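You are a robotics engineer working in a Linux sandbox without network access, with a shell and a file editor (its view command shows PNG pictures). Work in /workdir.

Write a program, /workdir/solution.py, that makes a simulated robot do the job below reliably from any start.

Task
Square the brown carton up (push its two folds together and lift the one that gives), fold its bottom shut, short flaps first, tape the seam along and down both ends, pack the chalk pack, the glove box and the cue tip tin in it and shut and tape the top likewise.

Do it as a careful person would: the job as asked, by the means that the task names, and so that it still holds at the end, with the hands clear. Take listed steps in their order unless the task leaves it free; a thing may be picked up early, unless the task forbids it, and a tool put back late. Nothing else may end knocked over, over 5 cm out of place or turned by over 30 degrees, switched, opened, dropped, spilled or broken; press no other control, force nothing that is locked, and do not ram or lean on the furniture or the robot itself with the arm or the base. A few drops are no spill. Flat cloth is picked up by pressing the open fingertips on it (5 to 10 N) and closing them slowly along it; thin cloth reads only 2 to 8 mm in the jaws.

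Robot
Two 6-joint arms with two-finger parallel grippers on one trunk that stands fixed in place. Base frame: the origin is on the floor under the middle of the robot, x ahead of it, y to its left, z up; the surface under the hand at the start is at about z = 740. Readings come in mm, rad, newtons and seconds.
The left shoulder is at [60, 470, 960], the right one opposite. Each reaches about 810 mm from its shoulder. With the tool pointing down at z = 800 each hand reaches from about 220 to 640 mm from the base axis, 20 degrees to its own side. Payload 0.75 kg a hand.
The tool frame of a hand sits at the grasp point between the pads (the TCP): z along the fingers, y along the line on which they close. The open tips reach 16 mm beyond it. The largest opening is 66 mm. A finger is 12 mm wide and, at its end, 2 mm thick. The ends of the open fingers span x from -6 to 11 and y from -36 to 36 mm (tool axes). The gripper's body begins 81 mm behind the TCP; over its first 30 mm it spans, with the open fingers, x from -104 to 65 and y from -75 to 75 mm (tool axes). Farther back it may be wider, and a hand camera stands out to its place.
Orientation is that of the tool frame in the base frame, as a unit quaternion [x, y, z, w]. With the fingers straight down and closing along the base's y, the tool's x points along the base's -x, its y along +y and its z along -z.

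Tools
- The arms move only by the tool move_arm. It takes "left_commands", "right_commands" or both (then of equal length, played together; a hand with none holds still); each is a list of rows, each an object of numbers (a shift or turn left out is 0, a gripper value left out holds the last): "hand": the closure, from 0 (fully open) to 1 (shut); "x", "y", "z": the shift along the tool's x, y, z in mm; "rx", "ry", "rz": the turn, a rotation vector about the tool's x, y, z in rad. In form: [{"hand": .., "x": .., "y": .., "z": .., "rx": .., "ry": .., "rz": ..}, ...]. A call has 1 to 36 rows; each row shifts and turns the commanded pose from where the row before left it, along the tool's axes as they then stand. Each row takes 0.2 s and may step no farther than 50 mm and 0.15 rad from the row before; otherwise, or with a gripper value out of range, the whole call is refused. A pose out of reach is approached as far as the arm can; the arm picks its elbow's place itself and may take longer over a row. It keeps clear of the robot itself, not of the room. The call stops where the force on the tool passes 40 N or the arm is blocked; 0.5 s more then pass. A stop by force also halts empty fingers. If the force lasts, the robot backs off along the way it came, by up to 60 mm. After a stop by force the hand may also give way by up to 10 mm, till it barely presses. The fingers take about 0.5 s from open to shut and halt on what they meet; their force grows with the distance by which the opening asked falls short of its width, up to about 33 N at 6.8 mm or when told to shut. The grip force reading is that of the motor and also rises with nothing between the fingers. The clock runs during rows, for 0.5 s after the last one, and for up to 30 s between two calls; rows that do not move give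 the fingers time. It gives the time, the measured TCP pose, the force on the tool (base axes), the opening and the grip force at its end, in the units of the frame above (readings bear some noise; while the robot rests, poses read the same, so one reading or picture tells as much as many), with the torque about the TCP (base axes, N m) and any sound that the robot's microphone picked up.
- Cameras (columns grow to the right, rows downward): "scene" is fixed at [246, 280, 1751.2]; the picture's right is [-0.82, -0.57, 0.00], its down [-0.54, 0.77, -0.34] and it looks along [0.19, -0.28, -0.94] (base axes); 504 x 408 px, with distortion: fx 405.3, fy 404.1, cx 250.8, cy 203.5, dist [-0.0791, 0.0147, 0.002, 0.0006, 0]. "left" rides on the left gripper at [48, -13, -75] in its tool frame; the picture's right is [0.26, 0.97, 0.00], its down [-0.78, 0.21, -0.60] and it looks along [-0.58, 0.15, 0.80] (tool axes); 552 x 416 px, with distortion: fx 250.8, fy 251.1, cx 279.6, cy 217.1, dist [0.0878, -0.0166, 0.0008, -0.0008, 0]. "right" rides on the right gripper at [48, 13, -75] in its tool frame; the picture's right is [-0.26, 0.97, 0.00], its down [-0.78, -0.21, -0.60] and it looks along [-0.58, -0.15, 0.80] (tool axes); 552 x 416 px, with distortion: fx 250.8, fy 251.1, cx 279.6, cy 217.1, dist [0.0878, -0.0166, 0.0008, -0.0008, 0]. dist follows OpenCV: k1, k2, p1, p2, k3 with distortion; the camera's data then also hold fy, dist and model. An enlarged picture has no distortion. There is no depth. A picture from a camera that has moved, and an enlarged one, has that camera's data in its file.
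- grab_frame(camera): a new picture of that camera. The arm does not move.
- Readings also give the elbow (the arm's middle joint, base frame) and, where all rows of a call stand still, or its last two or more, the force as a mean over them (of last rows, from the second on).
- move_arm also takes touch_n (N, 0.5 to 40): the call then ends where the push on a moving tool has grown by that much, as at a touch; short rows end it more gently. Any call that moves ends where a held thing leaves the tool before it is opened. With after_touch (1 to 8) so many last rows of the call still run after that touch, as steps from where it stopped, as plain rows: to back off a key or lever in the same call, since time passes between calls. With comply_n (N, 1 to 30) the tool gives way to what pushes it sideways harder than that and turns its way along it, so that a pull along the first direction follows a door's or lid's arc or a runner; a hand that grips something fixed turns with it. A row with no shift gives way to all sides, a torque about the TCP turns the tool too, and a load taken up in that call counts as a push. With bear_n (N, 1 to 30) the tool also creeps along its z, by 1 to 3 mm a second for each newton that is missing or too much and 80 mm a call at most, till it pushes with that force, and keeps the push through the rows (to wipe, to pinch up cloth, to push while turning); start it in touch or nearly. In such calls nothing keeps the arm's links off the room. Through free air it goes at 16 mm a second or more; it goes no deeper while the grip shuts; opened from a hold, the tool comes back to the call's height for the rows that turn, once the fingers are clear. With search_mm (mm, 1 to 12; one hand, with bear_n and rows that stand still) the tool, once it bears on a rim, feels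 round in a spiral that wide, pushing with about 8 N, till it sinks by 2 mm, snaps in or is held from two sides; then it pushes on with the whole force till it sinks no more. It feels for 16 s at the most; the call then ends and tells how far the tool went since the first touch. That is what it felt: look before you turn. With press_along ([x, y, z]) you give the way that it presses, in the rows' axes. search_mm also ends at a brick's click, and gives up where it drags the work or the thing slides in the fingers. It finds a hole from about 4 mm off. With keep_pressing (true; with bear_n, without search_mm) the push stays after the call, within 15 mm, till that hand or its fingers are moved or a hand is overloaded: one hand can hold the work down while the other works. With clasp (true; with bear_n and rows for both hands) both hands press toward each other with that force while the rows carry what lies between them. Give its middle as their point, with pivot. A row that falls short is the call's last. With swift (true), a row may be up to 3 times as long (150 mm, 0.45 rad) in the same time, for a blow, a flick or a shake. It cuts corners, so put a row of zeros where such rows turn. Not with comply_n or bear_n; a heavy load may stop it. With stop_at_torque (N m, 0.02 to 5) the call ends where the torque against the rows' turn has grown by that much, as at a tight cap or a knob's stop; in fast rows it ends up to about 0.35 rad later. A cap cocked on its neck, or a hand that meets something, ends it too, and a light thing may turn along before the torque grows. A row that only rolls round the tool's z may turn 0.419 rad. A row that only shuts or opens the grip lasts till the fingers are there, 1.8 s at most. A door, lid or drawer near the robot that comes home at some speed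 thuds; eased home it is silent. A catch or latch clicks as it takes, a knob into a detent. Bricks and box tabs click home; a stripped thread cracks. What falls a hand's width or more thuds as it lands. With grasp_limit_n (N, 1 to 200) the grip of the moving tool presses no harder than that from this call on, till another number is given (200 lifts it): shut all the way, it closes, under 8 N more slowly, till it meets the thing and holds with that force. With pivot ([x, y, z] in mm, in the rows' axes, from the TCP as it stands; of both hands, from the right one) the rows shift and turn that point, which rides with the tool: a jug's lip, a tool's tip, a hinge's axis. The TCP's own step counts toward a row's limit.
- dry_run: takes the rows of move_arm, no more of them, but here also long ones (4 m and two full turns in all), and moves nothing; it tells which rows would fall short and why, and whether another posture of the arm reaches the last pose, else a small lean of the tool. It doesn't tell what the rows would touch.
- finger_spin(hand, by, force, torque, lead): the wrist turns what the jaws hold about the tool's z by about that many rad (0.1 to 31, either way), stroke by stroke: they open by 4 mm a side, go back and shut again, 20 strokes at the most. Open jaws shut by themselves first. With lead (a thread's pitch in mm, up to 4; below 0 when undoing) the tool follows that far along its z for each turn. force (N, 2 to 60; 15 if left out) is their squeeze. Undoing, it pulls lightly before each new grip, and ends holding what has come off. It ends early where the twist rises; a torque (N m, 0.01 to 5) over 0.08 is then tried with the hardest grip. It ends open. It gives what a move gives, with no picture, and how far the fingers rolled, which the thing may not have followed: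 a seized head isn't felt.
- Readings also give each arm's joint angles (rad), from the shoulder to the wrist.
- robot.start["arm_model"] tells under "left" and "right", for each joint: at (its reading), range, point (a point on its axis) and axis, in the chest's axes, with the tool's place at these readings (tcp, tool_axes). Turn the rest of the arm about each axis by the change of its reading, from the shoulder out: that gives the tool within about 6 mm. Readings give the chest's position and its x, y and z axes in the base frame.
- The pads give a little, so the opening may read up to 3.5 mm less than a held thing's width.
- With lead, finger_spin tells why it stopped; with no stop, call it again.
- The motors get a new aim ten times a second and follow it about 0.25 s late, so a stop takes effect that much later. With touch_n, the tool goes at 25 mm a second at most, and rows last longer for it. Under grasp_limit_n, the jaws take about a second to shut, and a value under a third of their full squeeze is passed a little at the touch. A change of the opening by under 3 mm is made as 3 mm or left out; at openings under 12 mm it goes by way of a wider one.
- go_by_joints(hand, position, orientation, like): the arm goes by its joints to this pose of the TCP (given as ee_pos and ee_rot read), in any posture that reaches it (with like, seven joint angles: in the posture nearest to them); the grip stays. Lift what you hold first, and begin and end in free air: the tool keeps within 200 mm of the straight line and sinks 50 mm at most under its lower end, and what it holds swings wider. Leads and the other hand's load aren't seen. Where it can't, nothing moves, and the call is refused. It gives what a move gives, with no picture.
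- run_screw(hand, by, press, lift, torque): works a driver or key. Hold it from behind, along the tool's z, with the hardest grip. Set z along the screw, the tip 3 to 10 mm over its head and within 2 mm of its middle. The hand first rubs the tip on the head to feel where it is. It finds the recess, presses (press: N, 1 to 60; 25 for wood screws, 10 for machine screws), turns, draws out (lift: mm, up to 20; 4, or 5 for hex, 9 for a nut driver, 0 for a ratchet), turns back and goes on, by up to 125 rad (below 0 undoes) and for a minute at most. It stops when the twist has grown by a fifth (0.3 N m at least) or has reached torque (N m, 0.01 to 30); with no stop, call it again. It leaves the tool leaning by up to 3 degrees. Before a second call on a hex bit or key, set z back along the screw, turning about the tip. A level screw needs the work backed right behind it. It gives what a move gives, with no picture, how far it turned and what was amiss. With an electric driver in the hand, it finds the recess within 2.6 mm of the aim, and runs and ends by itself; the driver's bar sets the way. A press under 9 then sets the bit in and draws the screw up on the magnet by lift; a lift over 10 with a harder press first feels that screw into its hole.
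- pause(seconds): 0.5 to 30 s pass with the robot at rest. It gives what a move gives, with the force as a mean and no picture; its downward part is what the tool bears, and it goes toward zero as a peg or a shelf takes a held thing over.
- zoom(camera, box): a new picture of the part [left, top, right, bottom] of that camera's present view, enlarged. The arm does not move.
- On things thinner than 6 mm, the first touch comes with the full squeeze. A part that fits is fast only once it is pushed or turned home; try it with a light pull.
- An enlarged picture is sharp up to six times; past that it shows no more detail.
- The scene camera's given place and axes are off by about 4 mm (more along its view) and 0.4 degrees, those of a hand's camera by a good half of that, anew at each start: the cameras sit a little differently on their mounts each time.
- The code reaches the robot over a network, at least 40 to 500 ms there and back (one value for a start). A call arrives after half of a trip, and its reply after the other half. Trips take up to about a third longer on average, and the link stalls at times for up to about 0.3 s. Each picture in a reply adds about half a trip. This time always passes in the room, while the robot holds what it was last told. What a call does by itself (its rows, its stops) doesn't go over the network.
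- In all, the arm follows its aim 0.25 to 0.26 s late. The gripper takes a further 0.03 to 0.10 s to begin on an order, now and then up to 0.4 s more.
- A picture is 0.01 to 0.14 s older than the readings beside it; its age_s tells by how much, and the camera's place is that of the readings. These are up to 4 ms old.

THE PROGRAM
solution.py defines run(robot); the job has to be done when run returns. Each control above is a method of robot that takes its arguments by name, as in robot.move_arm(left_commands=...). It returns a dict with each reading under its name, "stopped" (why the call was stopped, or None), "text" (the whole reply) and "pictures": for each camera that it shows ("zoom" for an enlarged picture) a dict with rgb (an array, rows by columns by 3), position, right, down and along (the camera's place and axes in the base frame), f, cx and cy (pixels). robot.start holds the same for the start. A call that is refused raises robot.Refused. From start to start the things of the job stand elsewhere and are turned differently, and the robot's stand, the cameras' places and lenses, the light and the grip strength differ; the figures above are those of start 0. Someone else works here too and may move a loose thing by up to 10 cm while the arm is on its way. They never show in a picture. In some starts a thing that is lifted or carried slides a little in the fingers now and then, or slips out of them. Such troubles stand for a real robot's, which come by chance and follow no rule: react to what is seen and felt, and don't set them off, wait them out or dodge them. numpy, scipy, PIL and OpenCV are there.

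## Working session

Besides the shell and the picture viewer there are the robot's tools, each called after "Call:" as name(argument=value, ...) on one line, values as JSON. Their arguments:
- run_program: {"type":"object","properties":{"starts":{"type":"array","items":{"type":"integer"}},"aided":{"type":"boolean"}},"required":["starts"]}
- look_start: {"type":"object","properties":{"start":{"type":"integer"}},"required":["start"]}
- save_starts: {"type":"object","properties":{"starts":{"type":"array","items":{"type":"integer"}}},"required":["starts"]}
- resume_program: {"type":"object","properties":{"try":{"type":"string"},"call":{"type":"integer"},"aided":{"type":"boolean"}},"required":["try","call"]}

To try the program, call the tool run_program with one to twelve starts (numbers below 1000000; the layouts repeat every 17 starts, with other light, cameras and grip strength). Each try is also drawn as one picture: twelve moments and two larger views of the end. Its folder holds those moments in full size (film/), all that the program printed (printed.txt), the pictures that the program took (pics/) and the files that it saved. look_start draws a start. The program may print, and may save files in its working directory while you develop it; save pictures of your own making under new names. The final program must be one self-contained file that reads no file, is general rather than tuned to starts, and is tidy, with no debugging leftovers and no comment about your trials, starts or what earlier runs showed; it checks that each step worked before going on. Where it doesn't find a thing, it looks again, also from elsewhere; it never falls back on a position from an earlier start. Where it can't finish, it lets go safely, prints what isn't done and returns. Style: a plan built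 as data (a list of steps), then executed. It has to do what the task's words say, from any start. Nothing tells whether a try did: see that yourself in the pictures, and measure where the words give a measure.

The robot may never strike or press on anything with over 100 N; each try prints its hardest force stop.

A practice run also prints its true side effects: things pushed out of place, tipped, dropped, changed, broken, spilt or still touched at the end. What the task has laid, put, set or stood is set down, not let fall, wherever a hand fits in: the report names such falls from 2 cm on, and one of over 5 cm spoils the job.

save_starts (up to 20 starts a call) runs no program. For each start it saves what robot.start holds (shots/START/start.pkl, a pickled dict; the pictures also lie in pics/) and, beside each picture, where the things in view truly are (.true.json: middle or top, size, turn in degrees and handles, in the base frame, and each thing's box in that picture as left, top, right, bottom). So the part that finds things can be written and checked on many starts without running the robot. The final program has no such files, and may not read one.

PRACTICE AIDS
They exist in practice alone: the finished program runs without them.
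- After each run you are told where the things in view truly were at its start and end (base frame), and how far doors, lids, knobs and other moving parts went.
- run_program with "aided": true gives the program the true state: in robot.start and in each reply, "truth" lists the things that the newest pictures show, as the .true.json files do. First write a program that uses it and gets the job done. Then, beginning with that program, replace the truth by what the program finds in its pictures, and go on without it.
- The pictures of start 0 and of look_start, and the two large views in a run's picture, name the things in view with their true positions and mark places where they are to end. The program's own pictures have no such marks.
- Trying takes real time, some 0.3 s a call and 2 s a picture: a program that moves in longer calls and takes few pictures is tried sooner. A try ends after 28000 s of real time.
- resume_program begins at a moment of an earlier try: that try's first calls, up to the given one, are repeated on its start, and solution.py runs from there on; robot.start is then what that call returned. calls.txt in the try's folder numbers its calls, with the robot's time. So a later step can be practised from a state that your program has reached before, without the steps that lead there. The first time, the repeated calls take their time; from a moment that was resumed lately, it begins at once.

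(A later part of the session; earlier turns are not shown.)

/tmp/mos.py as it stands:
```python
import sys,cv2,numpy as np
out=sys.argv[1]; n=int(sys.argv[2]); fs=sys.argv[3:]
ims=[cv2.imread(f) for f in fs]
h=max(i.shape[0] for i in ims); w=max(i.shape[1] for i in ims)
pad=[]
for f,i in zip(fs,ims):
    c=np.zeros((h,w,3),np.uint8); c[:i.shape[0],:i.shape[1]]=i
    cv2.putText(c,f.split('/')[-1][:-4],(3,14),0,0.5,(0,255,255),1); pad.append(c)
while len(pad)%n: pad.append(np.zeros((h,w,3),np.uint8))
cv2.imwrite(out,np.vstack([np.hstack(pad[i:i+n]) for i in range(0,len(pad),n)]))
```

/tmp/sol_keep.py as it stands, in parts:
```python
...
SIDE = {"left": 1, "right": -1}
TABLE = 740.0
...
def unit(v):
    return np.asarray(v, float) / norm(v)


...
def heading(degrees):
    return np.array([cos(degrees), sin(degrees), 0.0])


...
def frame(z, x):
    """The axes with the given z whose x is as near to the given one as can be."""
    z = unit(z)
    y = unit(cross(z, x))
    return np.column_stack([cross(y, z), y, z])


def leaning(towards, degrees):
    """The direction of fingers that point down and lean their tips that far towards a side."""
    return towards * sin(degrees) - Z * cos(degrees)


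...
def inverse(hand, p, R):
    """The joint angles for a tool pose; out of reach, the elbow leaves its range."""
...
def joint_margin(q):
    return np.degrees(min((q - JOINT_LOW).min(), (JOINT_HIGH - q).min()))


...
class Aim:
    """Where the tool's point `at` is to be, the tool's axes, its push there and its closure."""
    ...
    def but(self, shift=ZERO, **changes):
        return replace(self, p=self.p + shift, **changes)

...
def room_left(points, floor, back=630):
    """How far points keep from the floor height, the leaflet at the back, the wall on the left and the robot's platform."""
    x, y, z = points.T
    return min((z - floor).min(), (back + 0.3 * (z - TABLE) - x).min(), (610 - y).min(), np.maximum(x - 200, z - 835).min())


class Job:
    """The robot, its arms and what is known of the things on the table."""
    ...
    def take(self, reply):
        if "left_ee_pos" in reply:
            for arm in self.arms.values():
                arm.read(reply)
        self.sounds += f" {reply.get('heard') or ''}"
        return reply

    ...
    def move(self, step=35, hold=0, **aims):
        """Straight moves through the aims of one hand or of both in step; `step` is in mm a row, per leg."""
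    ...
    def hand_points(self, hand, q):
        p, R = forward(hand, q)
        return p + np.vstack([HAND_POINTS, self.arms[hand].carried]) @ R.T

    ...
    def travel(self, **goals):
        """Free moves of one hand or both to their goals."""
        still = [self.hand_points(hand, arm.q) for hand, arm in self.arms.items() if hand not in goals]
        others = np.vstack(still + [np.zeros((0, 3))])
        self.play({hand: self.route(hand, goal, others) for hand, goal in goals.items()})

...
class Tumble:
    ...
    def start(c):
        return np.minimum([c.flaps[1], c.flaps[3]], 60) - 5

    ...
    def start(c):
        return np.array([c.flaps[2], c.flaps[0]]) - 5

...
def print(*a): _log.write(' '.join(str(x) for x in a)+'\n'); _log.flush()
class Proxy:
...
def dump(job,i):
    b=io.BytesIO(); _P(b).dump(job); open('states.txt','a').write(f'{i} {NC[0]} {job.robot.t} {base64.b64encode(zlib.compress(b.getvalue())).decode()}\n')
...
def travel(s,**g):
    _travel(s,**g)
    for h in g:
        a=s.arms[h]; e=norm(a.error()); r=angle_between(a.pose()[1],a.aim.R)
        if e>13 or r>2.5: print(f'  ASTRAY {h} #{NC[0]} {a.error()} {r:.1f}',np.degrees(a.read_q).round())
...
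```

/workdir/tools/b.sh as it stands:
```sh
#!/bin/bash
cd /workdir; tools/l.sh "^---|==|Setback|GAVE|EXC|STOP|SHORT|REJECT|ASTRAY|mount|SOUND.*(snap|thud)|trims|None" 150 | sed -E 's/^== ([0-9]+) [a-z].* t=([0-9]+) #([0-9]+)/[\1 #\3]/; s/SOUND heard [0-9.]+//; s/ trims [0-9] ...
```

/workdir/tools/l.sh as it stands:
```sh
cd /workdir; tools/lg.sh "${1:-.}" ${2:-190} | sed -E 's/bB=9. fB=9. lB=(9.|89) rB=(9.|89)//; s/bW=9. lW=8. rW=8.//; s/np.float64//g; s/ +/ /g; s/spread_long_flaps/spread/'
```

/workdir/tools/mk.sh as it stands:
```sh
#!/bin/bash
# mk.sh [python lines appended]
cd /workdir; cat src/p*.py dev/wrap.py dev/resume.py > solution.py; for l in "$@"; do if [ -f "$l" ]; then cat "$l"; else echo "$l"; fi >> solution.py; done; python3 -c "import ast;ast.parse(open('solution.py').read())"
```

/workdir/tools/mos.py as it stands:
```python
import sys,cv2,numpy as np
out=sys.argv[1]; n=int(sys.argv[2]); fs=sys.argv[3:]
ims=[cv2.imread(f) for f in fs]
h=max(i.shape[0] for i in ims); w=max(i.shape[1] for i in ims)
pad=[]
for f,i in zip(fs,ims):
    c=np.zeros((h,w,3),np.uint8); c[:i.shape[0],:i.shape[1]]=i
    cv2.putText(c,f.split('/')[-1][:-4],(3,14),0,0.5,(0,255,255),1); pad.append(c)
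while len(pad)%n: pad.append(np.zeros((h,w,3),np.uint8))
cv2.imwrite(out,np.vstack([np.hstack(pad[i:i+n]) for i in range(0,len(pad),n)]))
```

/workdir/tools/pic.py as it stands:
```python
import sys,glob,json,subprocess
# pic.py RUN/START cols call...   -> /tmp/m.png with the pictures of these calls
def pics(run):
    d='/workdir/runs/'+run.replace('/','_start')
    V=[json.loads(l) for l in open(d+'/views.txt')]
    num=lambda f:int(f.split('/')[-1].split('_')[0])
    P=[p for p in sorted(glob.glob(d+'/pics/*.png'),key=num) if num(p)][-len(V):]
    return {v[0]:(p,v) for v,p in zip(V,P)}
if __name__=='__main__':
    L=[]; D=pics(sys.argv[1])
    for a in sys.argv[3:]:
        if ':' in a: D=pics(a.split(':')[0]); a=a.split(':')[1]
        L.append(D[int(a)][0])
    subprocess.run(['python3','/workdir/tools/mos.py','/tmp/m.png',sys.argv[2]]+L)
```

```bash
cd /workdir; tools/b.sh 2>&1 | cut -c1-330 | head -120
```

```text
23:21:00 
--- runs/092_start52 [0 #0] res 0.18 [1 #81] [2 #87] [3 #109] [4 #123] [5 #137] [6 #164] mount droop 75 n17 s1.00 d1.5 op 21.8 snap [7 #196] [8 #204] 
STOP 400.1 stopped in row 13 (left hand): the arm was blocked (hand on the other arm); the commanded pose is now the measured one 
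Setback while trying to check the bottom's tape: a move was stopped: stopped in row 13 (left hand): the arm was blocked (hand on the other arm); the c 
STOP 404.4 stopped in row 3 (left hand): the force on the tool passed its limit at 40 N (the readings are from after the stop); the commanded pose is 
Setback while trying to check the bottom's tape: a move was stopped: stopped in row 3 (left hand): the force on the tool passed its limit at 40 N (the SHORT 3.2000000000000455 clock: 414.1 
ASTRAY left #224 [-241.1 -59.1 55.6] 44.7 [-60 26 67 -6 54 53] 
ASTRAY right #224 [165.9 42.6 -32.3] 32.6 [50 18 71 1 83 -41] 
STOP 415.7 stopped in row 1 (left hand): the arm was blocked (hand on the other arm); the commanded pose is now the measured one 
Setback while trying to check the bottom's tape: a move was stopped: stopped in row 1 (left hand): the arm was blocked (hand on the other arm); the co 
STOP 419.0 stopped in row 12 (left hand): the force on the tool passed its limit at 40 N (the readings are from after the stop) (hand on the other ar 
Setback while trying to back out: a move was stopped: stopped in row 12 (left hand): the force on the tool passed its limit at 40 N (the readings are GAVE UP 
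--- runs/092_start54 [0 #0] res 0.22 [1 #82] [2 #128] [3 #150] [4 #164] [5 #178] [6 #205] mount droop 76 n13 s0.87 d1.6 op 21.8 snap [7 #239] [8 #249] SHORT 3.6000000000000227 clock: 516.2 
ASTRAY left #258 [-237.7 -60.9 53 ] 42.4 [-58 27 66 -12 55 62] 
ASTRAY right #258 [159.4 40 -23.2] 29.9 [50 17 71 -1 86 -40] 
STOP 518.1 stopped in row 1 (left hand): the arm was blocked (hand on the other arm); the commanded pose is now the measured one 
Setback while trying to check the bottom's tape: a move was stopped: stopped in row 1 (left hand): the arm was blocked (hand on the other arm); the co 
STOP 522.5 stopped in row 3 (left hand): the force on the tool passed its limit at 40 N (the readings are from after the stop); the commanded pose is 
Setback while trying to check the bottom's tape: a move was stopped: stopped in row 3 (left hand): the force on the tool passed its limit at 40 N (the 
ASTRAY left #265 [-5.6 -4.4 4.2] 3.8 [-46 -7 75 -18 87 38] 
ASTRAY right #265 [-2.7 12 -3.6] 2.8 [34 -11 82 12 101 -34] 
ASTRAY left #269 [-7.1 -7.2 4.7] 3.5 [-84 13 85 25 57 -16] 
ASTRAY right #269 [-1.9 27.4 -2.5] 2.3 [24 47 33 21 89 -107] SHORT 3.2000000000000455 clock: 532.0 
ASTRAY left #273 [-269.4 -67 65.7] 47.0 [-63 24 68 -6 54 48] 
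ASTRAY right #273 [172 64 -33.7] 39.0 [50 22 65 2 86 -51] SHORT 2.0 clock: 534.0 
ASTRAY left #277 [133.4 -18 -23.4] 39.4 [-63 26 64 -7 57 48] 
ASTRAY right #277 [-199.8 101.8 29 ] 29.2 [50 23 64 2 87 -51] 
STOP 535.9 stopped in row 1 (left hand): the arm was blocked (hand on the other arm); the commanded pose is now the measured one 
Setback while trying to check the bottom's tape: a move was stopped: stopped in row 1 (left hand): the arm was blocked (hand on the other arm); the co 
STOP 539.2 stopped in row 12 (left hand): the force on the tool passed its limit at 40 N (the readings are from after the stop) (hand on the other ar 
Setback while trying to back out: a move was stopped: stopped in row 12 (left hand): the force on the tool passed its limit at 40 N (the readings are GAVE UP 
--- runs/092_start55 [0 #0] res 0.22 [1 #83] [2 #121] [3 #143] [4 #157] [5 #171] [6 #198] 
Setback while trying to tape the bottom: the tape gun does not stay put 
Setback while trying to tape the bottom: the tape gun does not stay put 
Setback while trying to tape the bottom: the tape gun does not stay put GAVE UP 
--- runs/092_start57 [0 #0] res 0.52 
Setback while trying to learn how the arms and cameras are misread: the views of the carton disagree res 0.52 
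Setback while trying to learn how the arms and cameras are misread: the views of the carton disagree res 0.43 [1 #244] [2 #293] 
carton #301 [512.7 -52.9 -0.3 1.9 0 0 0 0 ] n33 s0.72 d10.0 REJECT err [57.7 2.1 -0.3] bW=178 lW=2 rW=2 [3 #320] [4 #334] [5 #348] [6 #375] mount droop 83 n65 s0.92 d0.8 op 21.7 snap [7 #409] [8 #419] SHORT 2.2999999999999545 clock: 667.3 
ASTRAY left #428 [-272.1 -57 57 ] 48.5 [-65 24 69 -1 54 50] 
ASTRAY right #428 [190 17.6 -35.6] 31.8 [47 17 73 -3 81 -45] 
STOP 668.2 stopped in row 1 (left hand): the arm was blocked (hand on the other arm); the commanded pose is now the measured one 
Setback while trying to check the bottom's tape: a move was stopped: stopped in row 1 (left hand): the arm was blocked (hand on the other arm); the co SHORT 2.699999999999932 clock: 681.8 
ASTRAY left #443 [-261.4 -59.8 59.6] 44.5 [-63 25 67 -5 54 58] 
ASTRAY right #443 [202.7 14.5 -31.7] 32.2 [46 17 72 -3 82 -47] 
STOP 682.7 stopped in row 1 (left hand): the arm was blocked (hand on the other arm); the commanded pose is now the measured one 
Setback while trying to check the bottom's tape: a move was stopped: stopped in row 1 (left hand): the arm was blocked (hand on the other arm); the co SHORT 2.5 clock: 695.9 
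ASTRAY left #458 [-261.4 -59.1 58.5] 44.4 [-63 25 68 -5 54 58] 
ASTRAY right #458 [200.2 14.2 -32.8] 31.7 [46 17 72 -3 81 -46] 
STOP 696.8 stopped in row 1 (left hand): the arm was blocked (hand on the other arm); the commanded pose is now the measured one 
Setback while trying to check the bottom's tape: a move was stopped: stopped in row 1 (left hand): the arm was blocked (hand on the other arm); the co GAVE UP 
--- runs/092_start58 [0 #0] 
carton #82 [334.1 2.4 2.3 2 0 0 0 0 ] n287 s0.97 d3.1 err None bW=178 lW=2 res 0.16 [1 #82] [2 #120] [3 #142] [4 #156] [5 #170] [6 #197] mount droop 73 n13 s0.43 d1.8 op 21.8 snap [7 #229] [8 #237] 
STOP 483.1 stopped in row 13 (left hand): the arm was blocked (hand on the other arm); the commanded pose is now the measured one 
Setback while trying to check the bottom's tape: a move was stopped: stopped in row 13 (left hand): the arm was blocked (hand on the other arm); the c 
STOP 496.9 stopped in row 13 (left hand): the arm was blocked (hand on the other arm); the commanded pose is now the measured one 
Setback while trying to check the bottom's tape: a move was stopped: stopped in row 13 (left hand): the arm was blocked (hand on the other arm); the c 
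ASTRAY left #258 [-14.9 -1.7 10.1] 1.4 [-47 -7 75 -15 91 34] 
ASTRAY left #262 [-16.4 -3.1 8.8] 1.1 [-85 14 82 27 63 -18] 
ASTRAY right #262 [0.4 13.1 -5.9] 1.5 [22 48 31 24 89 -103] SHORT 3.2999999999999545 clock: 509.9 
ASTRAY left #266 [-263.6 -66.8 66.9] 43.8 [-61 25 68 -7 57 56] 
ASTRAY right #266 [161.6 56.1 -25.7] 33.4 [50 19 68 3 85 -41] 
STOP 511.6 stopped in row 1 (left hand): the arm was blocked (hand on the other arm); the commanded pose is now the measured one 
Setback while trying to check the bottom's tape: a move was stopped: stopped in row 1 (left hand): the arm was blocked (hand on the other arm); the co 
STOP 515.0 stopped in row 12 (left hand): the force on the tool passed its limit at 40 N (the readings are from after the stop) (hand on the other ar 
Setback while trying to back out: a move was stopped: stopped in row 12 (left hand): the force on the tool passed its limit at 40 N (the readings are GAVE UP 
--- runs/092_start61 [0 #0] 
ASTRAY right #77 [-7.6 19.7 4.7] 15.4 [1 -15 162 94 50 76] 
ASTRAY right #79 [-0.5 37.3 19 ] 15.6 [-3 -25 114 10 86 -52] res 0.25 [1 #81] 
ASTRAY right #101 [-4.6 54.9 27.1] 15.4 [13 -8 98 -3 85 -10] [2 #103] 
ASTRAY right #104 [-44.2 28.1 -3.3] 15.8 [48 -18 109 4 80 -29] 
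ASTRAY right #108 [1.4 32.8 15.4] 15.0 [18 14 120 31 44 -21] 
ASTRAY right #118 [2.4 32.3 15.4] 15.7 [18 14 120 30 44 -21] 
ASTRAY right #122 [-44.9 27.3 -4.6] 16.1 [48 -18 109 3 80 -29] 
Setback while trying to square the carton up: the carton has been moved 
ASTRAY right #129 [3.9 32.3 15.8] 15.2 [17 14 119 30 45 -22] 
ASTRAY right #139 [4.5 32.2 16.6] 15.8 [17 14 119 30 45 -23] 
ASTRAY right #143 [-44.5 27.3 -3.3] 16.1 [48 -18 109 3 81 -27] 
Setback while trying to square the carton up: the carton has been moved 
ASTRAY right #150 [5.9 33.3 17 ] 15.0 [15 15 119 30 46 -24] 
ASTRAY right #160 [6.4 33.5 18.3] 15.6 [15 14 119 30 46 -25] 
ASTRAY right #164 [-44.1 26.2 -2.1] 16.3 [48 -18 109 2 82 -26] 
Setback while trying to square the carton up: the carton has been moved GAVE UP 
--- runs/092_start62 [0 #0] res 0.21 [1 #81] [2 #137] [3 #159] [4 #173] [5 #187] [6 #214] mount droop 83 n26 s0.76 d1.0 op 21.6 snap [7 #246] [8 #254] SHORT 2.7000000000000455 clock: 455.6 
ASTRAY left #263 [-244.3 -58.9 59 ] 45.3 [-59 27 65 -8 59 52] 
ASTRAY right #263 [160.6 38.3 -22.8] 30.2 [50 17 70 -1 87 -40] 
STOP 456.8 stopped in row 1 (left hand): the arm was blocked (hand on the other arm); the commanded pose is now the measured one 
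Setback while trying to check the bottom's tape: a move was stopped: stopped in row 1 (left hand): the arm was blocked (hand on the other arm); the co 
STOP 460.2 stopped in row 12 (left hand): the force on the tool passed its limit at 40 N (the readings are from after the stop) (hand on the other ar 
Setback while trying to back out: a move was stopped: stopped in row 12 (left hand): the force on the tool passed its limit at 40 N (the readings are 
ASTRAY right #269 [-14.5 -3.8 16.9] 7.0 [31 -17 84 15 100 -33] 
ASTRAY right #273 [-2.1 18.6 38.6] 7.0 [22 42 37 25 87 -106] 
ASTRAY right #277 [-8.4 13.4 26.5] 7.2 [79 -7 95 -21 85 18] [9 #280] 
ASTRAY right #281 [-13.4 -4 17.7] 7.4 [31 -17 84 16 100 -34] 
ASTRAY right #285 [0.1 31.7 25.4] 7.0 [8 31 131 104 99 15] 
ASTRAY right #292 [-13.1 1.6 20 ] 7.4 [31 -23 98 20 85 -41] [10 #298] 
ASTRAY right #316 [-3.2 23.4 46.4] 7.1 [44 20 73 19 68 129] 
ASTRAY right #323 [-12.1 0.1 17 ] 7.2 [30 -23 99 20 84 -42] 
Setback while trying to spread the top's long flaps: a long flap does not stay spread 
ASTRAY right #327 [-12 0.3 18.2] 7.5 [30 -24 100 23 82 -46] 
ASTRAY right #340 [-10.6 1.6 17.5] 7.0 [31 -22 98 19 85 -41] 
ASTRAY right #344 [-1.7 23.4 46.2] 6.9 [44 21 72 19 69 129] 
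ASTRAY right #351 [-11.6 0.1 18.4] 7.2 [31 -23 98 20 84 -41] 
Setback while trying to spread the top's long flaps: a long flap does not stay spread 
ASTRAY right #371 [-1.3 22.4 45.4] 7.0 [44 21 73 19 69 128] 
ASTRAY right #378 [-12 -1.6 18.6] 7.0 [30 -23 98 19 85 -41] 
Setback while trying to spread the top's long flaps: a long flap does not stay spread GAVE UP 
--- runs/092_start63 [0 #0] res 0.16 [1 #80] [2 #102] [3 #124] [4 #138] [5 #152] [6 #179] mount droop 80 n13 s0.87 d1.6 op 21.7 snap [7 #211] [8 #219] 
ASTRAY left #228 [-245.5 -57.6 57.8] 45.2 [-60 27 66 -7 57 56] 
ASTRAY right #228 [159.2 34.3 -25.5] 30.5 [50 16 72 -0 87 -37] 
STOP 485.2 stopped in row 1 (left hand): the arm was blocked (hand on the other arm); the commanded pose is now the measured one 
Setback while trying to check the bottom's tape: a move was stopped: stopped in row 1 (left hand): the arm was blocked (hand on the other arm); the co 
STOP 488.8 stopped in row 12 (left hand): the force on the tool passed its limit at 40 N (the readings are from after the stop) (hand on the other ar 
Setback while trying to back out: a move was stopped: stopped in row 12 (left hand): the force on the tool passed its limit at 40 N (the readings are 
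ASTRAY right #234 [-13.6 -2.9 17.3] 7.1 [31 -17 84 17 100 -31] 
ASTRAY right #238 [-4.2 20.2 38 ] 6.8 [22 39 41 26 85 -104] 
ASTRAY right #242 [-7.7 9.9 25.8] 7.1 [80 -8 96 -20 85 21] [9 #245] 
ASTRAY right #246 [-14.4 -3.3 18.5] 7.7 [31 -17 84 17 100 -31] 
ASTRAY right #250 [0.4 32.2 24.9] 7.1 [8 31 131 104 99 17] 
STOP 529.6 stopped in row 5 (left hand): the force on the tool passed its limit at 40 N (the readings are from after the stop); the commanded pose is 
```

```bash
cd /workdir && tools/b.sh | grep -A3 -E "^--- runs/092_start6[57]" | cut -c1-400; tools/b.sh | tail -3 | cut -c1-300; grep -A26 SHORT runs/092_start62/log.txt | cut -c1-250 | head -34; ls runs/092_start61; cut -c1-400 runs/092_start61/texts.txt | head; sed -n 70,82p runs/092_start61/calls.txt; head -12 runs/092_start61/log.txt | cut -c1-200
```

```text
--- runs/092_start65 [0 #0] res 0.23 [1 #80] [2 #118] [3 #140] 
carton #147 [354.5 -88.6 20.8 90.9 0 0 0 0 ] n49 s0.92 d1.8 REJECT err [-3.5 2.4 0.8] bB=-1 lB=1 bW=88 lW=92 rW=92 [4 #159] [5 #173] [6 #200] mount droop 79 n28 s0.93 d2.0 op 21.8 snap [7 #232] [8 #240] SHORT 2.5 clock: 417.2 
ASTRAY left #249 [-240 -56.2 56.6] 45.6 [-60 27 66 -6 55 54] 
ASTRAY right #249 [166.3 46.9 -26.7] 34.5 [50 18 69 -1 84 -43] 
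--
--- runs/092_start67 [0 #0] res 0.20 [1 #80] [2 #136] [3 #158] [4 #172] [5 #186] [6 #213] mount droop 70 n21 s0.70 d1.6 op 21.8 rip, snap [7 #245] [8 #253] 
STOP 468.6 stopped in row 13 (left hand): the arm was blocked (hand on the other arm); the commanded pose is now the measured one 
Setback while trying to check the bottom's tape: a move was stopped: stopped in row 13 (left hand): the arm was blocked (hand on the other arm); the c 
ASTRAY left #264 [-10.4 1.2 8.6] 1.2 [-46 -7 75 -16 92 34] 
ASTRAY right #278 [-3.2 13.7 -7.4] 1.7 [24 48 31 19 91 -101] 
STOP 493.9 stopped in row 8 (left hand): the arm was blocked (arm near the other arm); the commanded pose is now the measured one 
Setback while trying to check the bottom's tape: a move was stopped: stopped in row 8 (left hand): the arm was blocked (arm near the other arm); the c GAVE UP 
  SHORT 2.7000000000000455 clock: 455.6
left_ee_pos: [342.4, -44.2, 1020.6]
left_ee_rot: [0.784, 0.563, -0.085, 0.249]
left_ft_force: [-6.8, 7.1, -2.0]
left_ft_torque: [0.11, 0.09, 0.05]
left_opening: 66.0
left_grasp_force: 0.2
left_joint angles: [1.025, 0.466, 0.0, 1.133, 0.147, 1.03, -0.916]
left_elbow: [158.2, 309.0, 1201.0]
left hand out of reach, approached as far as the arm can: row 8 (row 8: the arm would meet the other arm; short by 14.0 mm and 0.052 rad)
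right_ee_pos: [360.5, -117.1, 1043.3]
right_ee_rot: [0.707, -0.705, 0.008, -0.047]
right_ft_force: [8.7, 4.5, 3.5]
right_ft_torque: [0.14, 0.39, -0.19]
right_opening: 65.6
right_grasp_force: 0.1
right_joint angles: [0.876, 0.298, 0.0, 1.229, -0.024, 1.52, -0.698]
right_elbow: [153.0, -357.9, 1229.1]
right hand out of reach, approached as far as the arm can: row 8 (row 8: the arm would meet the other arm; short by 10.0 mm and 0.035 rad)
left joints allow a
  ASTRAY left #263 [-244.3  -58.9   59. ] 45.3 [-59.  27.  65.  -8.  59.  52.]
  ASTRAY right #263 [160.6  38.3 -22.8] 30.2 [ 50.  17.  70.  -1.  87. -40.]
  STOP 456.8 stopped in row 1 (left hand): the arm was blocked (hand on the other arm); the commanded pose is now the measured one
Setback while trying to check the bottom's tape: a move was stopped: stopped in row 1 (left hand): the arm was blocked (hand on the other arm); the commanded pose is now the measured one
  STOP 460.2 stopped in row 12 (left hand): the force on the tool passed its limit at 40 N (the readings are from after the stop) (hand on the other arm); the commanded pose is now the measured one
Setback while trying to back out: a move was stopped: stopped in row 12 (left hand): the force on the tool passed its limit at 40 N (the readings are from after the stop) (hand on the other arm); the commanded pose is now the measured one
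  ASTRAY right #269 [-14.5  -3.8  16.9] 7.0 [ 31. -17.  84.  15. 100. -33.]
calls.txt
film
film.png
log.txt
pics
printed.txt
solution.py
states.txt
views.txt
70 98.3 s move_arm
71 98.5 s grab_frame
72 100.6 s move_arm
73 100.7 s grab_frame
74 104.2 s move_arm
75 104.3 s grab_frame
76 112.5 s move_arm
77 118.6 s move_arm
78 118.8 s grab_frame
79 126.2 s move_arm
80 126.4 s grab_frame
81 126.7 s zoom
82 130.9 s move_arm
== 0 learn how the arms and cameras are misread t=0 #0
  carton #4 [330.4 -54.9  11.3   2.    0.    0.    0.    0. ] n228 s0.98 d4.0  err [ 0.4 -1.9  0.3]  bW=178
  ASTRAY right #77 [-7.6 19.7  4.7] 15.4 [  1. -15. 162.  94.  50.  76.]
  ASTRAY right #79 [-0.5 37.3 19. ] 15.6 [ -3. -25. 114.  10.  86. -52.]
  carton #81 [330.4 -54.9  11.3   2.    0.    0.    0.    0. ] n228 s0.97 d4.0  err [ 0.4 -1.9  0.3]  bW=178 lW=2 rW=2
  trims 37 res 0.25 err [-4.8  3.4  0.9] [-0.3  0.8 -0.2  2.5  3.   0.4] [ 1.9  0.6 -0.7 -3.1  0.4 -3.5]
== 1 clear the work area t=126 #81
  cue tip tin #84 [287.4 216.7   0. ] m100 err [-6.6  1.7  0. ] 
  glove box #84 [415.2 133.2 -61.1] m251 err [-4.8  0.2  0.9] 
  chalk pack #84 [536.1 233.5  47.6] m412 err [-5.9  5.5  0.6] 
  glove box #87 [412.7 137.3 -61.2] m272 err [-7.3  4.3  0.8] 
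  cue tip tin #100 [287.2 216.6   0. ] m99 err [-6.8  1.6 -0. ] cut: runs/092_start61/texts.txt: No such file or directory
```

```bash
cd /workdir && sed -n '/^== 6/,$p' runs/092_start55/log.txt | head -12 | cut -c1-150; grep -E "trims|Setback" runs/092_start57/log.txt | head -6 | cut -c1-200; grep -h trims runs/08[5-9]*/log.txt runs/092*/log.txt | awk '{print $4}' | sort -n | tr '\n' ' '; python3 tools/pic.py 092/52 3 210 211 212 092/58:243 244 245 092/55:203 204 207
```

```text
== 6 tape the bottom t=319 #198
  carton #201 [ 365.5 -125.9   -1.1   92.    52.7   88.    51.7   88. ] n236 s0.98 d1.3  err [ 0.2 -0.6 -0.1]  bB=53 fB=53 lB=89 rB=89 bW=92 lW=88
  tape gun #204 [ 479.9 -451.6    1.9] m1782 err [-3.1 -1.6  0.9] 
  tape gun #207 [ 479.1 -452.     2.2] m863 err [-3.9 -2.   1.2] 
  tape gun #214 [ 479.6 -451.8    2. ] m1667 err [-3.4 -1.8  1. ] 
  tape gun #217 [ 479.3 -452.3    2.2] m890 err [-3.7 -2.3  1.2] 
  tape gun #224 [ 479.5 -451.6    1.9] m1783 err [-3.5 -1.6  0.9] 
  tape gun #227 [ 479.  -452.4    2.2] m878 err [-4.  -2.4  1.2] 
  tape gun #234 [ 479.6 -451.6    1.9] m1854 err [-3.4 -1.6  0.9] 
  tape gun #237 [ 479.2 -452.5    2.2] m888 err [-3.8 -2.5  1.2] 
Setback while trying to tape the bottom: the tape gun does not stay put
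  carton #246 [ 365.5 -126.1   -1.1   92.1   53.5   88.    52.2   88. ] n239 s0.96 d1.3  err [ 0.2 -0.8 -0.1]  bB=53 fB=53 lB=89 rB=89 bW=92 lW=88
  trims 37 res 0.52 err [-8.1  0.8  0.1] [ 1.4 -0.2 -0.  -3.6  2.8 -2.4] [-0.5  0.3 -0.4  1.9  2.6  0.5]
Setback while trying to learn how the arms and cameras are misread: the views of the carton disagree
  trims 37 res 0.52 err [-8.5  1.4  0.6] [ 1.4 -0.1 -0.1 -3.7  2.8 -2.8] [-0.5  0.2 -0.3  1.8  2.4  0.2]
Setback while trying to learn how the arms and cameras are misread: the views of the carton disagree
  trims 37 res 0.43 err [-8.8  1.2  0.3] [ 1.4 -0.  -0.1 -3.7  2.7 -2.6] [-0.5  0.2 -0.2  1.9  2.4  0.5]
Setback while trying to check the bottom's tape: a move was stopped: stopped in row 1 (left hand): the arm was blocked (hand on the other arm); the commanded pose is now the measured one
0.16 0.16 0.17 0.17 0.18 0.18 0.18 0.19 0.19 0.20 0.20 0.20 0.20 0.21 0.21 0.22 0.22 0.22 0.22 0.22 0.22 0.23 0.23 0.23 0.23 0.25 0.25 0.25 0.26 0.26 0.31 0.41 0.43 0.44 0.50 0.52 0.52 
```

View /tmp/m.png

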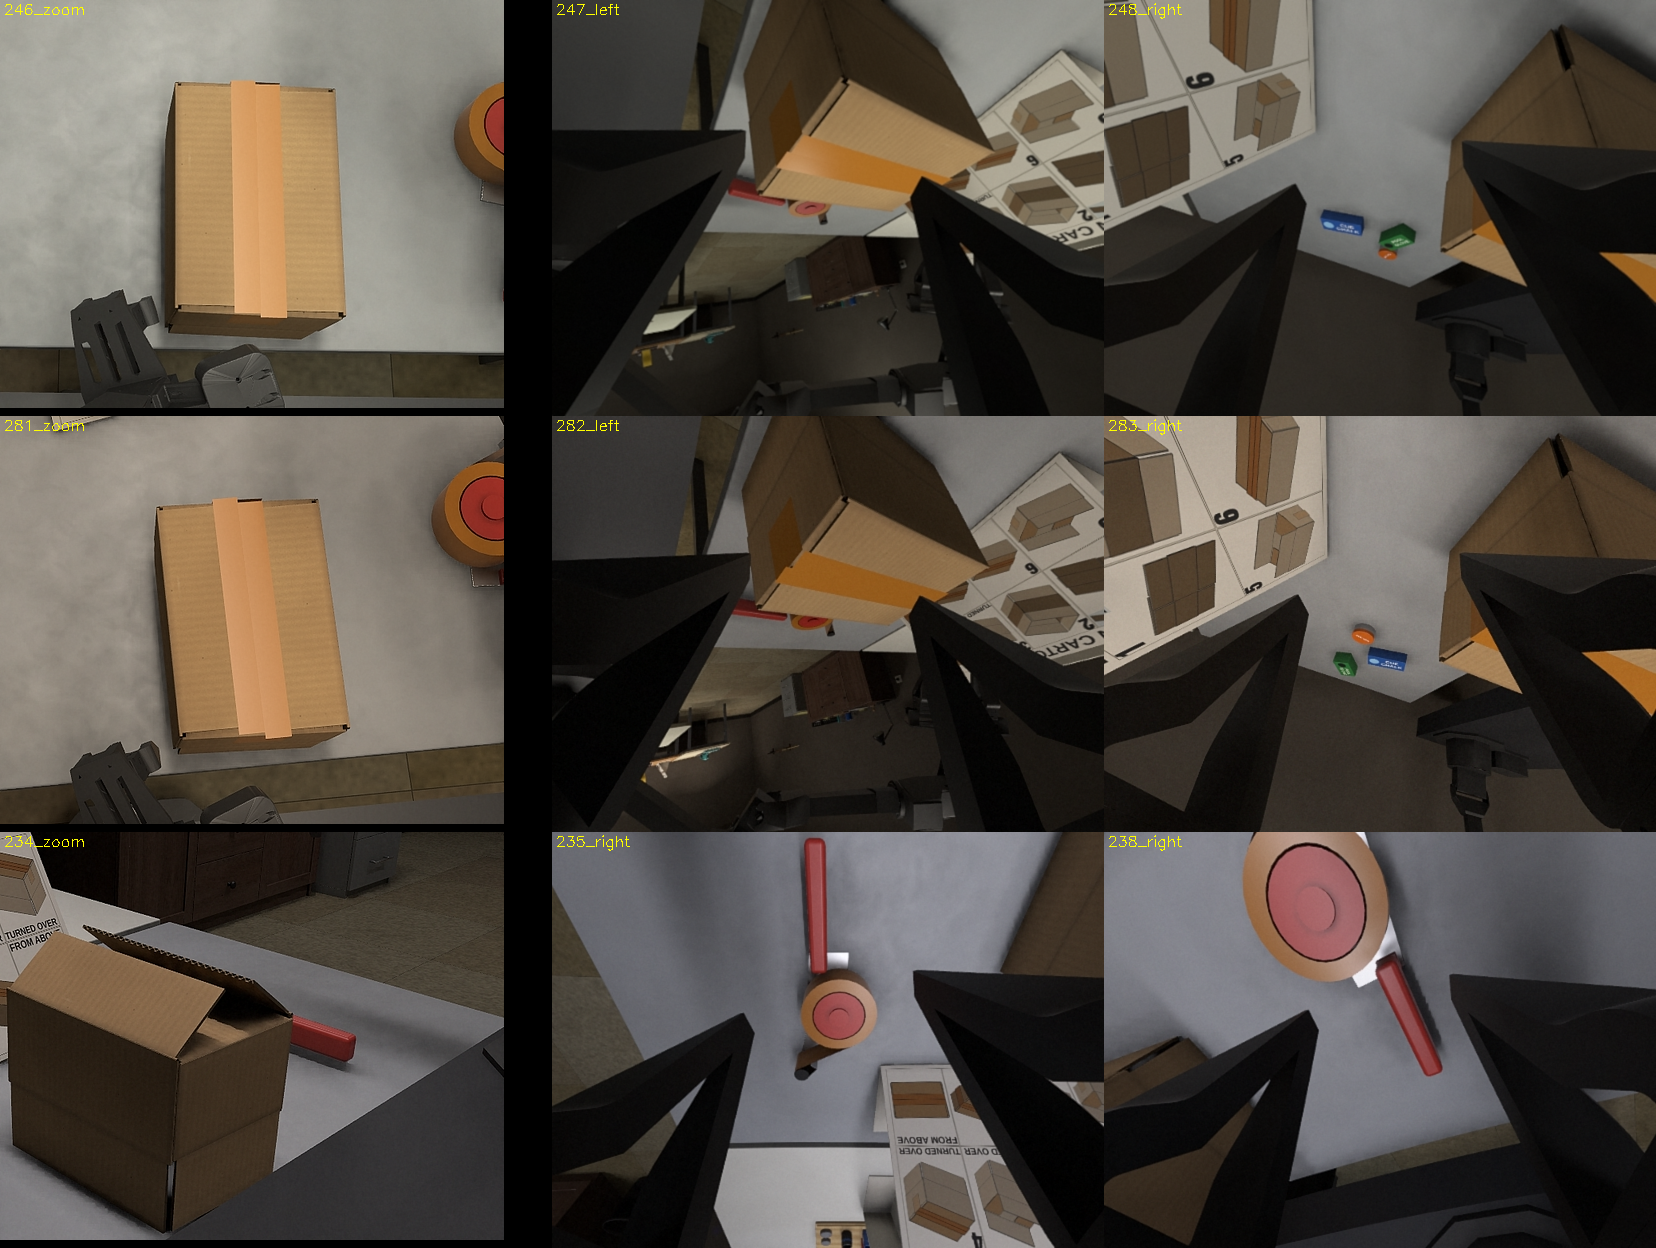

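```bash
cd /workdir && cat > solution.py <<'E'
import numpy as np
from scipy.spatial.transform import Rotation as Ro
def run(robot):
    f=open('log.txt','w')
    def show(tag,r):
        odd=[l[:260] for l in r['text'].splitlines() if 'reach' in l or 'stop' in l or 'joints' in l and 'allow' not in l]
        print(tag,r['clock'],r['left_ee_pos'],r['left_ee_rot'],r['right_ee_pos'],r['stopped'],odd,file=f,flush=True); return r
    r=show('start',robot.start)
    print(list(r),file=f)
    P,Q=[400,250,1000],[0,1,0,0]
    def go(tag,P,Q,r,h='left'):
        try: return show(tag,robot.go_by_joints(hand=h,position=P,orientation=Q,like=r[h+'_joint angles']))
        except robot.Refused as e: print(tag,'REFUSED',e,file=f); return r
    r=go('go',P,Q,r); print(r['text'],file=f)
    r=go('go same',P,Q,r)
    show('still',robot.move_arm(left_commands=[{}]*2))
    r=show('there and back',robot.move_arm(left_commands=[dict(z=-30),dict(z=30),{}]))
    r=show('out and back',robot.move_arm(left_commands=[dict(x=-45)]*8+[dict(x=45)]*8+[{}]))
    r=go('go',P,Q,r)
    r=show('out',robot.move_arm(left_commands=[dict(x=-45)]*8))
    r=show('back',robot.move_arm(left_commands=[dict(x=45)]*8+[{}]))
    r=go('go',P,Q,r)
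    r=go('go measured',r['left_ee_pos'],r['left_ee_rot'],r)
    r=go('go low',[400,400,790],Q,r)
    r=show('ram',robot.move_arm(left_commands=[dict(z=8)]*20,right_commands=[dict(z=-3)]*20,touch_n=15))
    r=go('go measured',r['left_ee_pos'],r['left_ee_rot'],r)
    r=show('up',robot.move_arm(left_commands=[dict(z=-20)]*3))
E
```

```text
(no output)
```

Call:
run_program(starts=[0], aided=true)

```text
start 0: the program ran to its end; ended at 23 s after 14 calls; force stops 0; side effects: none; picture: runs/093_start0/film.png
truly, at the start (base frame, mm): brown carton middle [453.0, -30.0, 742.0], turned -91.0 degrees; chalk pack middle [568.0, 332.0, 753.0], turned 122.0 degrees; brown carton inside top [408.0, -29.0, 818.0], turned -91.0 degrees; glove box middle [475.0, 191.0, 756.0], turned 31.0 degrees; cue tip tin middle [331.0, 147.0, 752.0], turned -173.0 degrees; brown carton back bottom flap middle [361.0, -178.0, 751.0], turned to 0.0 degrees (shut 90.0, open 0.0); brown carton front bottom flap middle [364.0, -28.0, 742.0], turned to 0.0 degrees (shut 90.0, open 0.0); brown carton left bottom flap middle [369.0, 7.0, 748.0], turned to 0.0 degrees (shut 90.0, open 0.0); brown carton back wall middle [450.0, -180.0, 751.0], turned to 178.0 degrees (shut 90.0, open 0.0); brown carton left wall middle [454.0, 5.0, 748.0], turned to 2.0 degrees (shut 90.0, open 0.0); brown carton back top flap middle [539.0, -182.0, 751.0], turned to 0.0 degrees (shut 90.0, open 0.0); brown carton left top flap middle [539.0, 3.0, 748.0], turned to 0.0 degrees (shut 90.0, open 0.0); brown carton front top flap middle [542.0, -32.0, 742.0], turned to 0.0 degrees (shut 90.0, open 0.0)
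truly, at the end (base frame, mm): brown carton middle [453.0, -30.0, 742.0], turned -91.0 degrees; chalk pack middle [568.0, 332.0, 753.0], turned 122.0 degrees; brown carton inside top [408.0, -29.0, 818.0], turned -91.0 degrees; glove box middle [475.0, 191.0, 756.0], turned 31.0 degrees; cue tip tin middle [331.0, 147.0, 752.0], turned -173.0 degrees; brown carton back bottom flap middle [361.0, -178.0, 751.0], turned to 0.0 degrees (shut 90.0, open 0.0); brown carton front bottom flap middle [364.0, -28.0, 742.0], turned to 0.0 degrees (shut 90.0, open 0.0); brown carton left bottom flap middle [369.0, 7.0, 748.0], turned to 0.0 degrees (shut 90.0, open 0.0); brown carton back wall middle [450.0, -180.0, 751.0], turned to 178.0 degrees (shut 90.0, open 0.0); brown carton left wall middle [454.0, 5.0, 748.0], turned to 2.0 degrees (shut 90.0, open 0.0); brown carton back top flap middle [539.0, -182.0, 751.0], turned to 0.0 degrees (shut 90.0, open 0.0); brown carton front top flap middle [542.0, -32.0, 742.0], turned to 0.0 degrees (shut 90.0, open 0.0); brown carton left top flap middle [539.0, 3.0, 748.0], turned to 0.0 degrees (shut 90.0, open 0.0)
truly, parts that move: brown carton back bottom flap turns from 90 (shut) to 0 (open) degrees: 0 at the start, 0 to 0 on the way, 0 at the end; brown carton front bottom flap turns from 90 (shut) to 0 (open) degrees: 0 at the start, 0 to 0 on the way, 0 at the end; brown carton left bottom flap turns from 90 (shut) to 0 (open) degrees: 0 at the start, 0 to 0 on the way, 0 at the end; brown carton back wall turns from 90 (shut) to 0 (open) degrees: 178 at the start, 178 to 178 on the way, 178 at the end; brown carton left wall turns from 90 (shut) to 0 (open) degrees: 2 at the start, 2 to 2 on the way, 2 at the end; brown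 carton back top flap turns from 90 (shut) to 0 (open) degrees: 0 at the start, 0 to 0 on the way, 0 at the end; brown carton left top flap turns from 90 (shut) to 0 (open) degrees: 0 at the start, 0 to 0 on the way, 0 at the end; brown carton front top flap turns from 90 (shut) to 0 (open) degrees: 0 at the start, 0 to 0 on the way, 0 at the end
```

```bash
cd /workdir && cut -c1-420 runs/093_start0/log.txt
```

```text
start 0.0 [434.0, 254.8, 977.3] [0.001, 1.0, 0.003, -0.009] [334.1, -113.4, 1035.9] None []
['stopped', 'text', 'clock', 'left_ee_pos', 'left_ee_rot', 'left_ft_force', 'left_ft_torque', 'left_opening', 'left_grasp_force', 'left_joint angles', 'left_elbow', 'right_ee_pos', 'right_ee_rot', 'right_ft_force', 'right_ft_torque', 'right_opening', 'right_grasp_force', 'right_joint angles', 'right_elbow', 'chest position', 'chest axes', 'truth', 'pictures', 'arm_model']
go 1.0 [401.6, 250.7, 988.5] [0.002, 1.0, 0.006, -0.011] [334.6, -112.7, 1035.6] None []
clock: 1.0
left_ee_pos: [401.6, 250.7, 988.5]
left_ee_rot: [0.002, 1.0, 0.006, -0.011]
left_ft_force: [5.9, -2.7, 0.1]
left_ft_torque: [-0.07, -0.03, -0.08]
left_opening: 66.0
left_grasp_force: 0.0
left_joint angles: [0.571, 0.194, 0.0, 1.56, 0.002, 1.414, 0.565]
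left_elbow: [158.0, 407.0, 1243.0]
right_ee_pos: [334.6, -112.7, 1035.6]
right_ee_rot: [-0.003, 1.0, -0.007, -0.005]
right_ft_force: [1.9, 2.7, 1.2]
right_ft_torque: [-0.07, 0.05, -0.02]
right_opening: 66.0
right_grasp_force: 0.0
right_joint angles: [0.915, 0.333, 0.0, 1.199, 0.0, 1.627, 0.909]
right_elbow: [154.1, -348.0, 1224.1]
chest position: [-0.1, 0.0, 960.0]
chest axes: [[1.0, 0.0, 0.0], [0.0, 1.0, 0.0], [0.0, 0.0, 1.0]]
go same 2.0 [400.8, 251.1, 988.3] [0.002, 1.0, 0.007, -0.012] [334.5, -112.7, 1035.6] None []
still 3.1 [400.7, 251.1, 988.3] [0.002, 1.0, 0.007, -0.012] [334.5, -112.8, 1035.6] None []
there and back 4.5 [401.4, 250.6, 991.5] [0.001, 1.0, 0.005, -0.009] [334.5, -112.8, 1035.6] None []
out and back 6.2 [570.2, 248.7, 992.6] [0.0, 1.0, 0.002, -0.007] [334.5, -112.9, 1035.6] None ['left hand out of reach, approached as far as the arm can: row 4 (row 4: the arm is stretched; short by 9.0 mm and 0.0 rad)']
go 8.7 [402.6, 250.8, 990.5] [0.001, 1.0, 0.006, -0.01] [334.4, -112.9, 1035.6] None []
out 10.5 [569.7, 250.7, 994.7] [0.0, 1.0, 0.003, -0.007] [334.5, -112.9, 1035.6] None ['left hand out of reach, approached as far as the arm can: row 4 (row 4: the arm is stretched; short by 11.0 mm and 0.0 rad)']
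back 13.5 [210.8, 252.8, 997.4] [0.001, 1.0, 0.006, -0.004] [334.4, -112.9, 1035.6] None []
go 15.0 [395.6, 251.3, 992.4] [-0.001, 1.0, 0.004, -0.009] [334.4, -113.0, 1035.6] None []
go measured 16.0 [395.4, 251.4, 989.3] [-0.001, 1.0, 0.008, -0.012] [334.4, -113.0, 1035.6] None []
go low 17.8 [398.5, 398.5, 788.8] [-0.002, 1.0, 0.002, -0.005] [334.4, -113.0, 1035.6] None []
ram 20.4 [396.5, 399.2, 756.2] [-0.001, 1.0, 0.003, -0.005] [335.0, -112.7, 1048.1] stopped in row 6 (left hand): the force on the tool changed by as much as was asked; the commanded pose now lies on the row's line, as far along as the tool got ["stopped in row 6 (left hand): the force on the tool changed by as much as was asked; the commanded pose now lies on the row's line, as far along as the tool got"]
go measured 21.3 [396.5, 399.2, 756.2] [-0.001, 1.0, 0.003, -0.005] [334.9, -112.7, 1048.0] None []
up 22.6 [387.0, 401.0, 804.0] [-0.001, 1.0, 0.006, -0.022] [334.9, -112.7, 1047.9] None []
```

```bash
cd /workdir && cat > dev/sag.py <<'E'
def run(robot):
    px=Proxy(robot); job=Job(px); J[0]=job; rnd=np.random.default_rng(int(abs(robot.start['left_ee_pos'][0])*10)); out=[]
    for h,a in job.arms.items():
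        out.append((h,'start',a.read_q.tolist()))
        p,R=a.command
        job.take(px.go_by_joints(hand=h,position=p.tolist(),orientation=Rotation.from_matrix(R).as_quat().tolist(),like=robot.start[h+'_joint angles']))
    def pick(h):
        while True:
            p=np.array([rnd.uniform(250,560),SIDE[h]*rnd.uniform(150,480),rnd.uniform(850,1150)])
            R=frame(leaning(heading(rnd.uniform(0,360)),rnd.uniform(0,80)),heading(rnd.uniform(0,360)))
            q=inverse(h,p,R); P=job.hand_points(h,q)
            if joint_margin(q)>8 and abs(q[3])<2 and room_left(P,TABLE+70)>20 and (P[:,1]*SIDE[h]).min()>90 and np.abs(q-job.arms[h].q).max()<1.8: return Aim(p,R)
    def rec():
        for h,a in job.arms.items(): out.append((h,'p',inverse(h,*a.command).tolist(),a.read_q.tolist(),a.lag.tolist()))
    for k in range(45):
        job.travel(**{h:pick(h) for h in SIDE}); rec()
        if 'out of reach' in px.last['text']: print('short'); break
        job.move(10,1,**{h:a.aim.but(unit(rnd.normal(size=3))*20) for h,a in job.arms.items()}); rec()
        if 'out of reach' in px.last['text']: print('short'); break
    json.dump(out,open('sag.txt','w'))
E
tools/mk.sh dev/sag.py
```

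```text
(no output)
```

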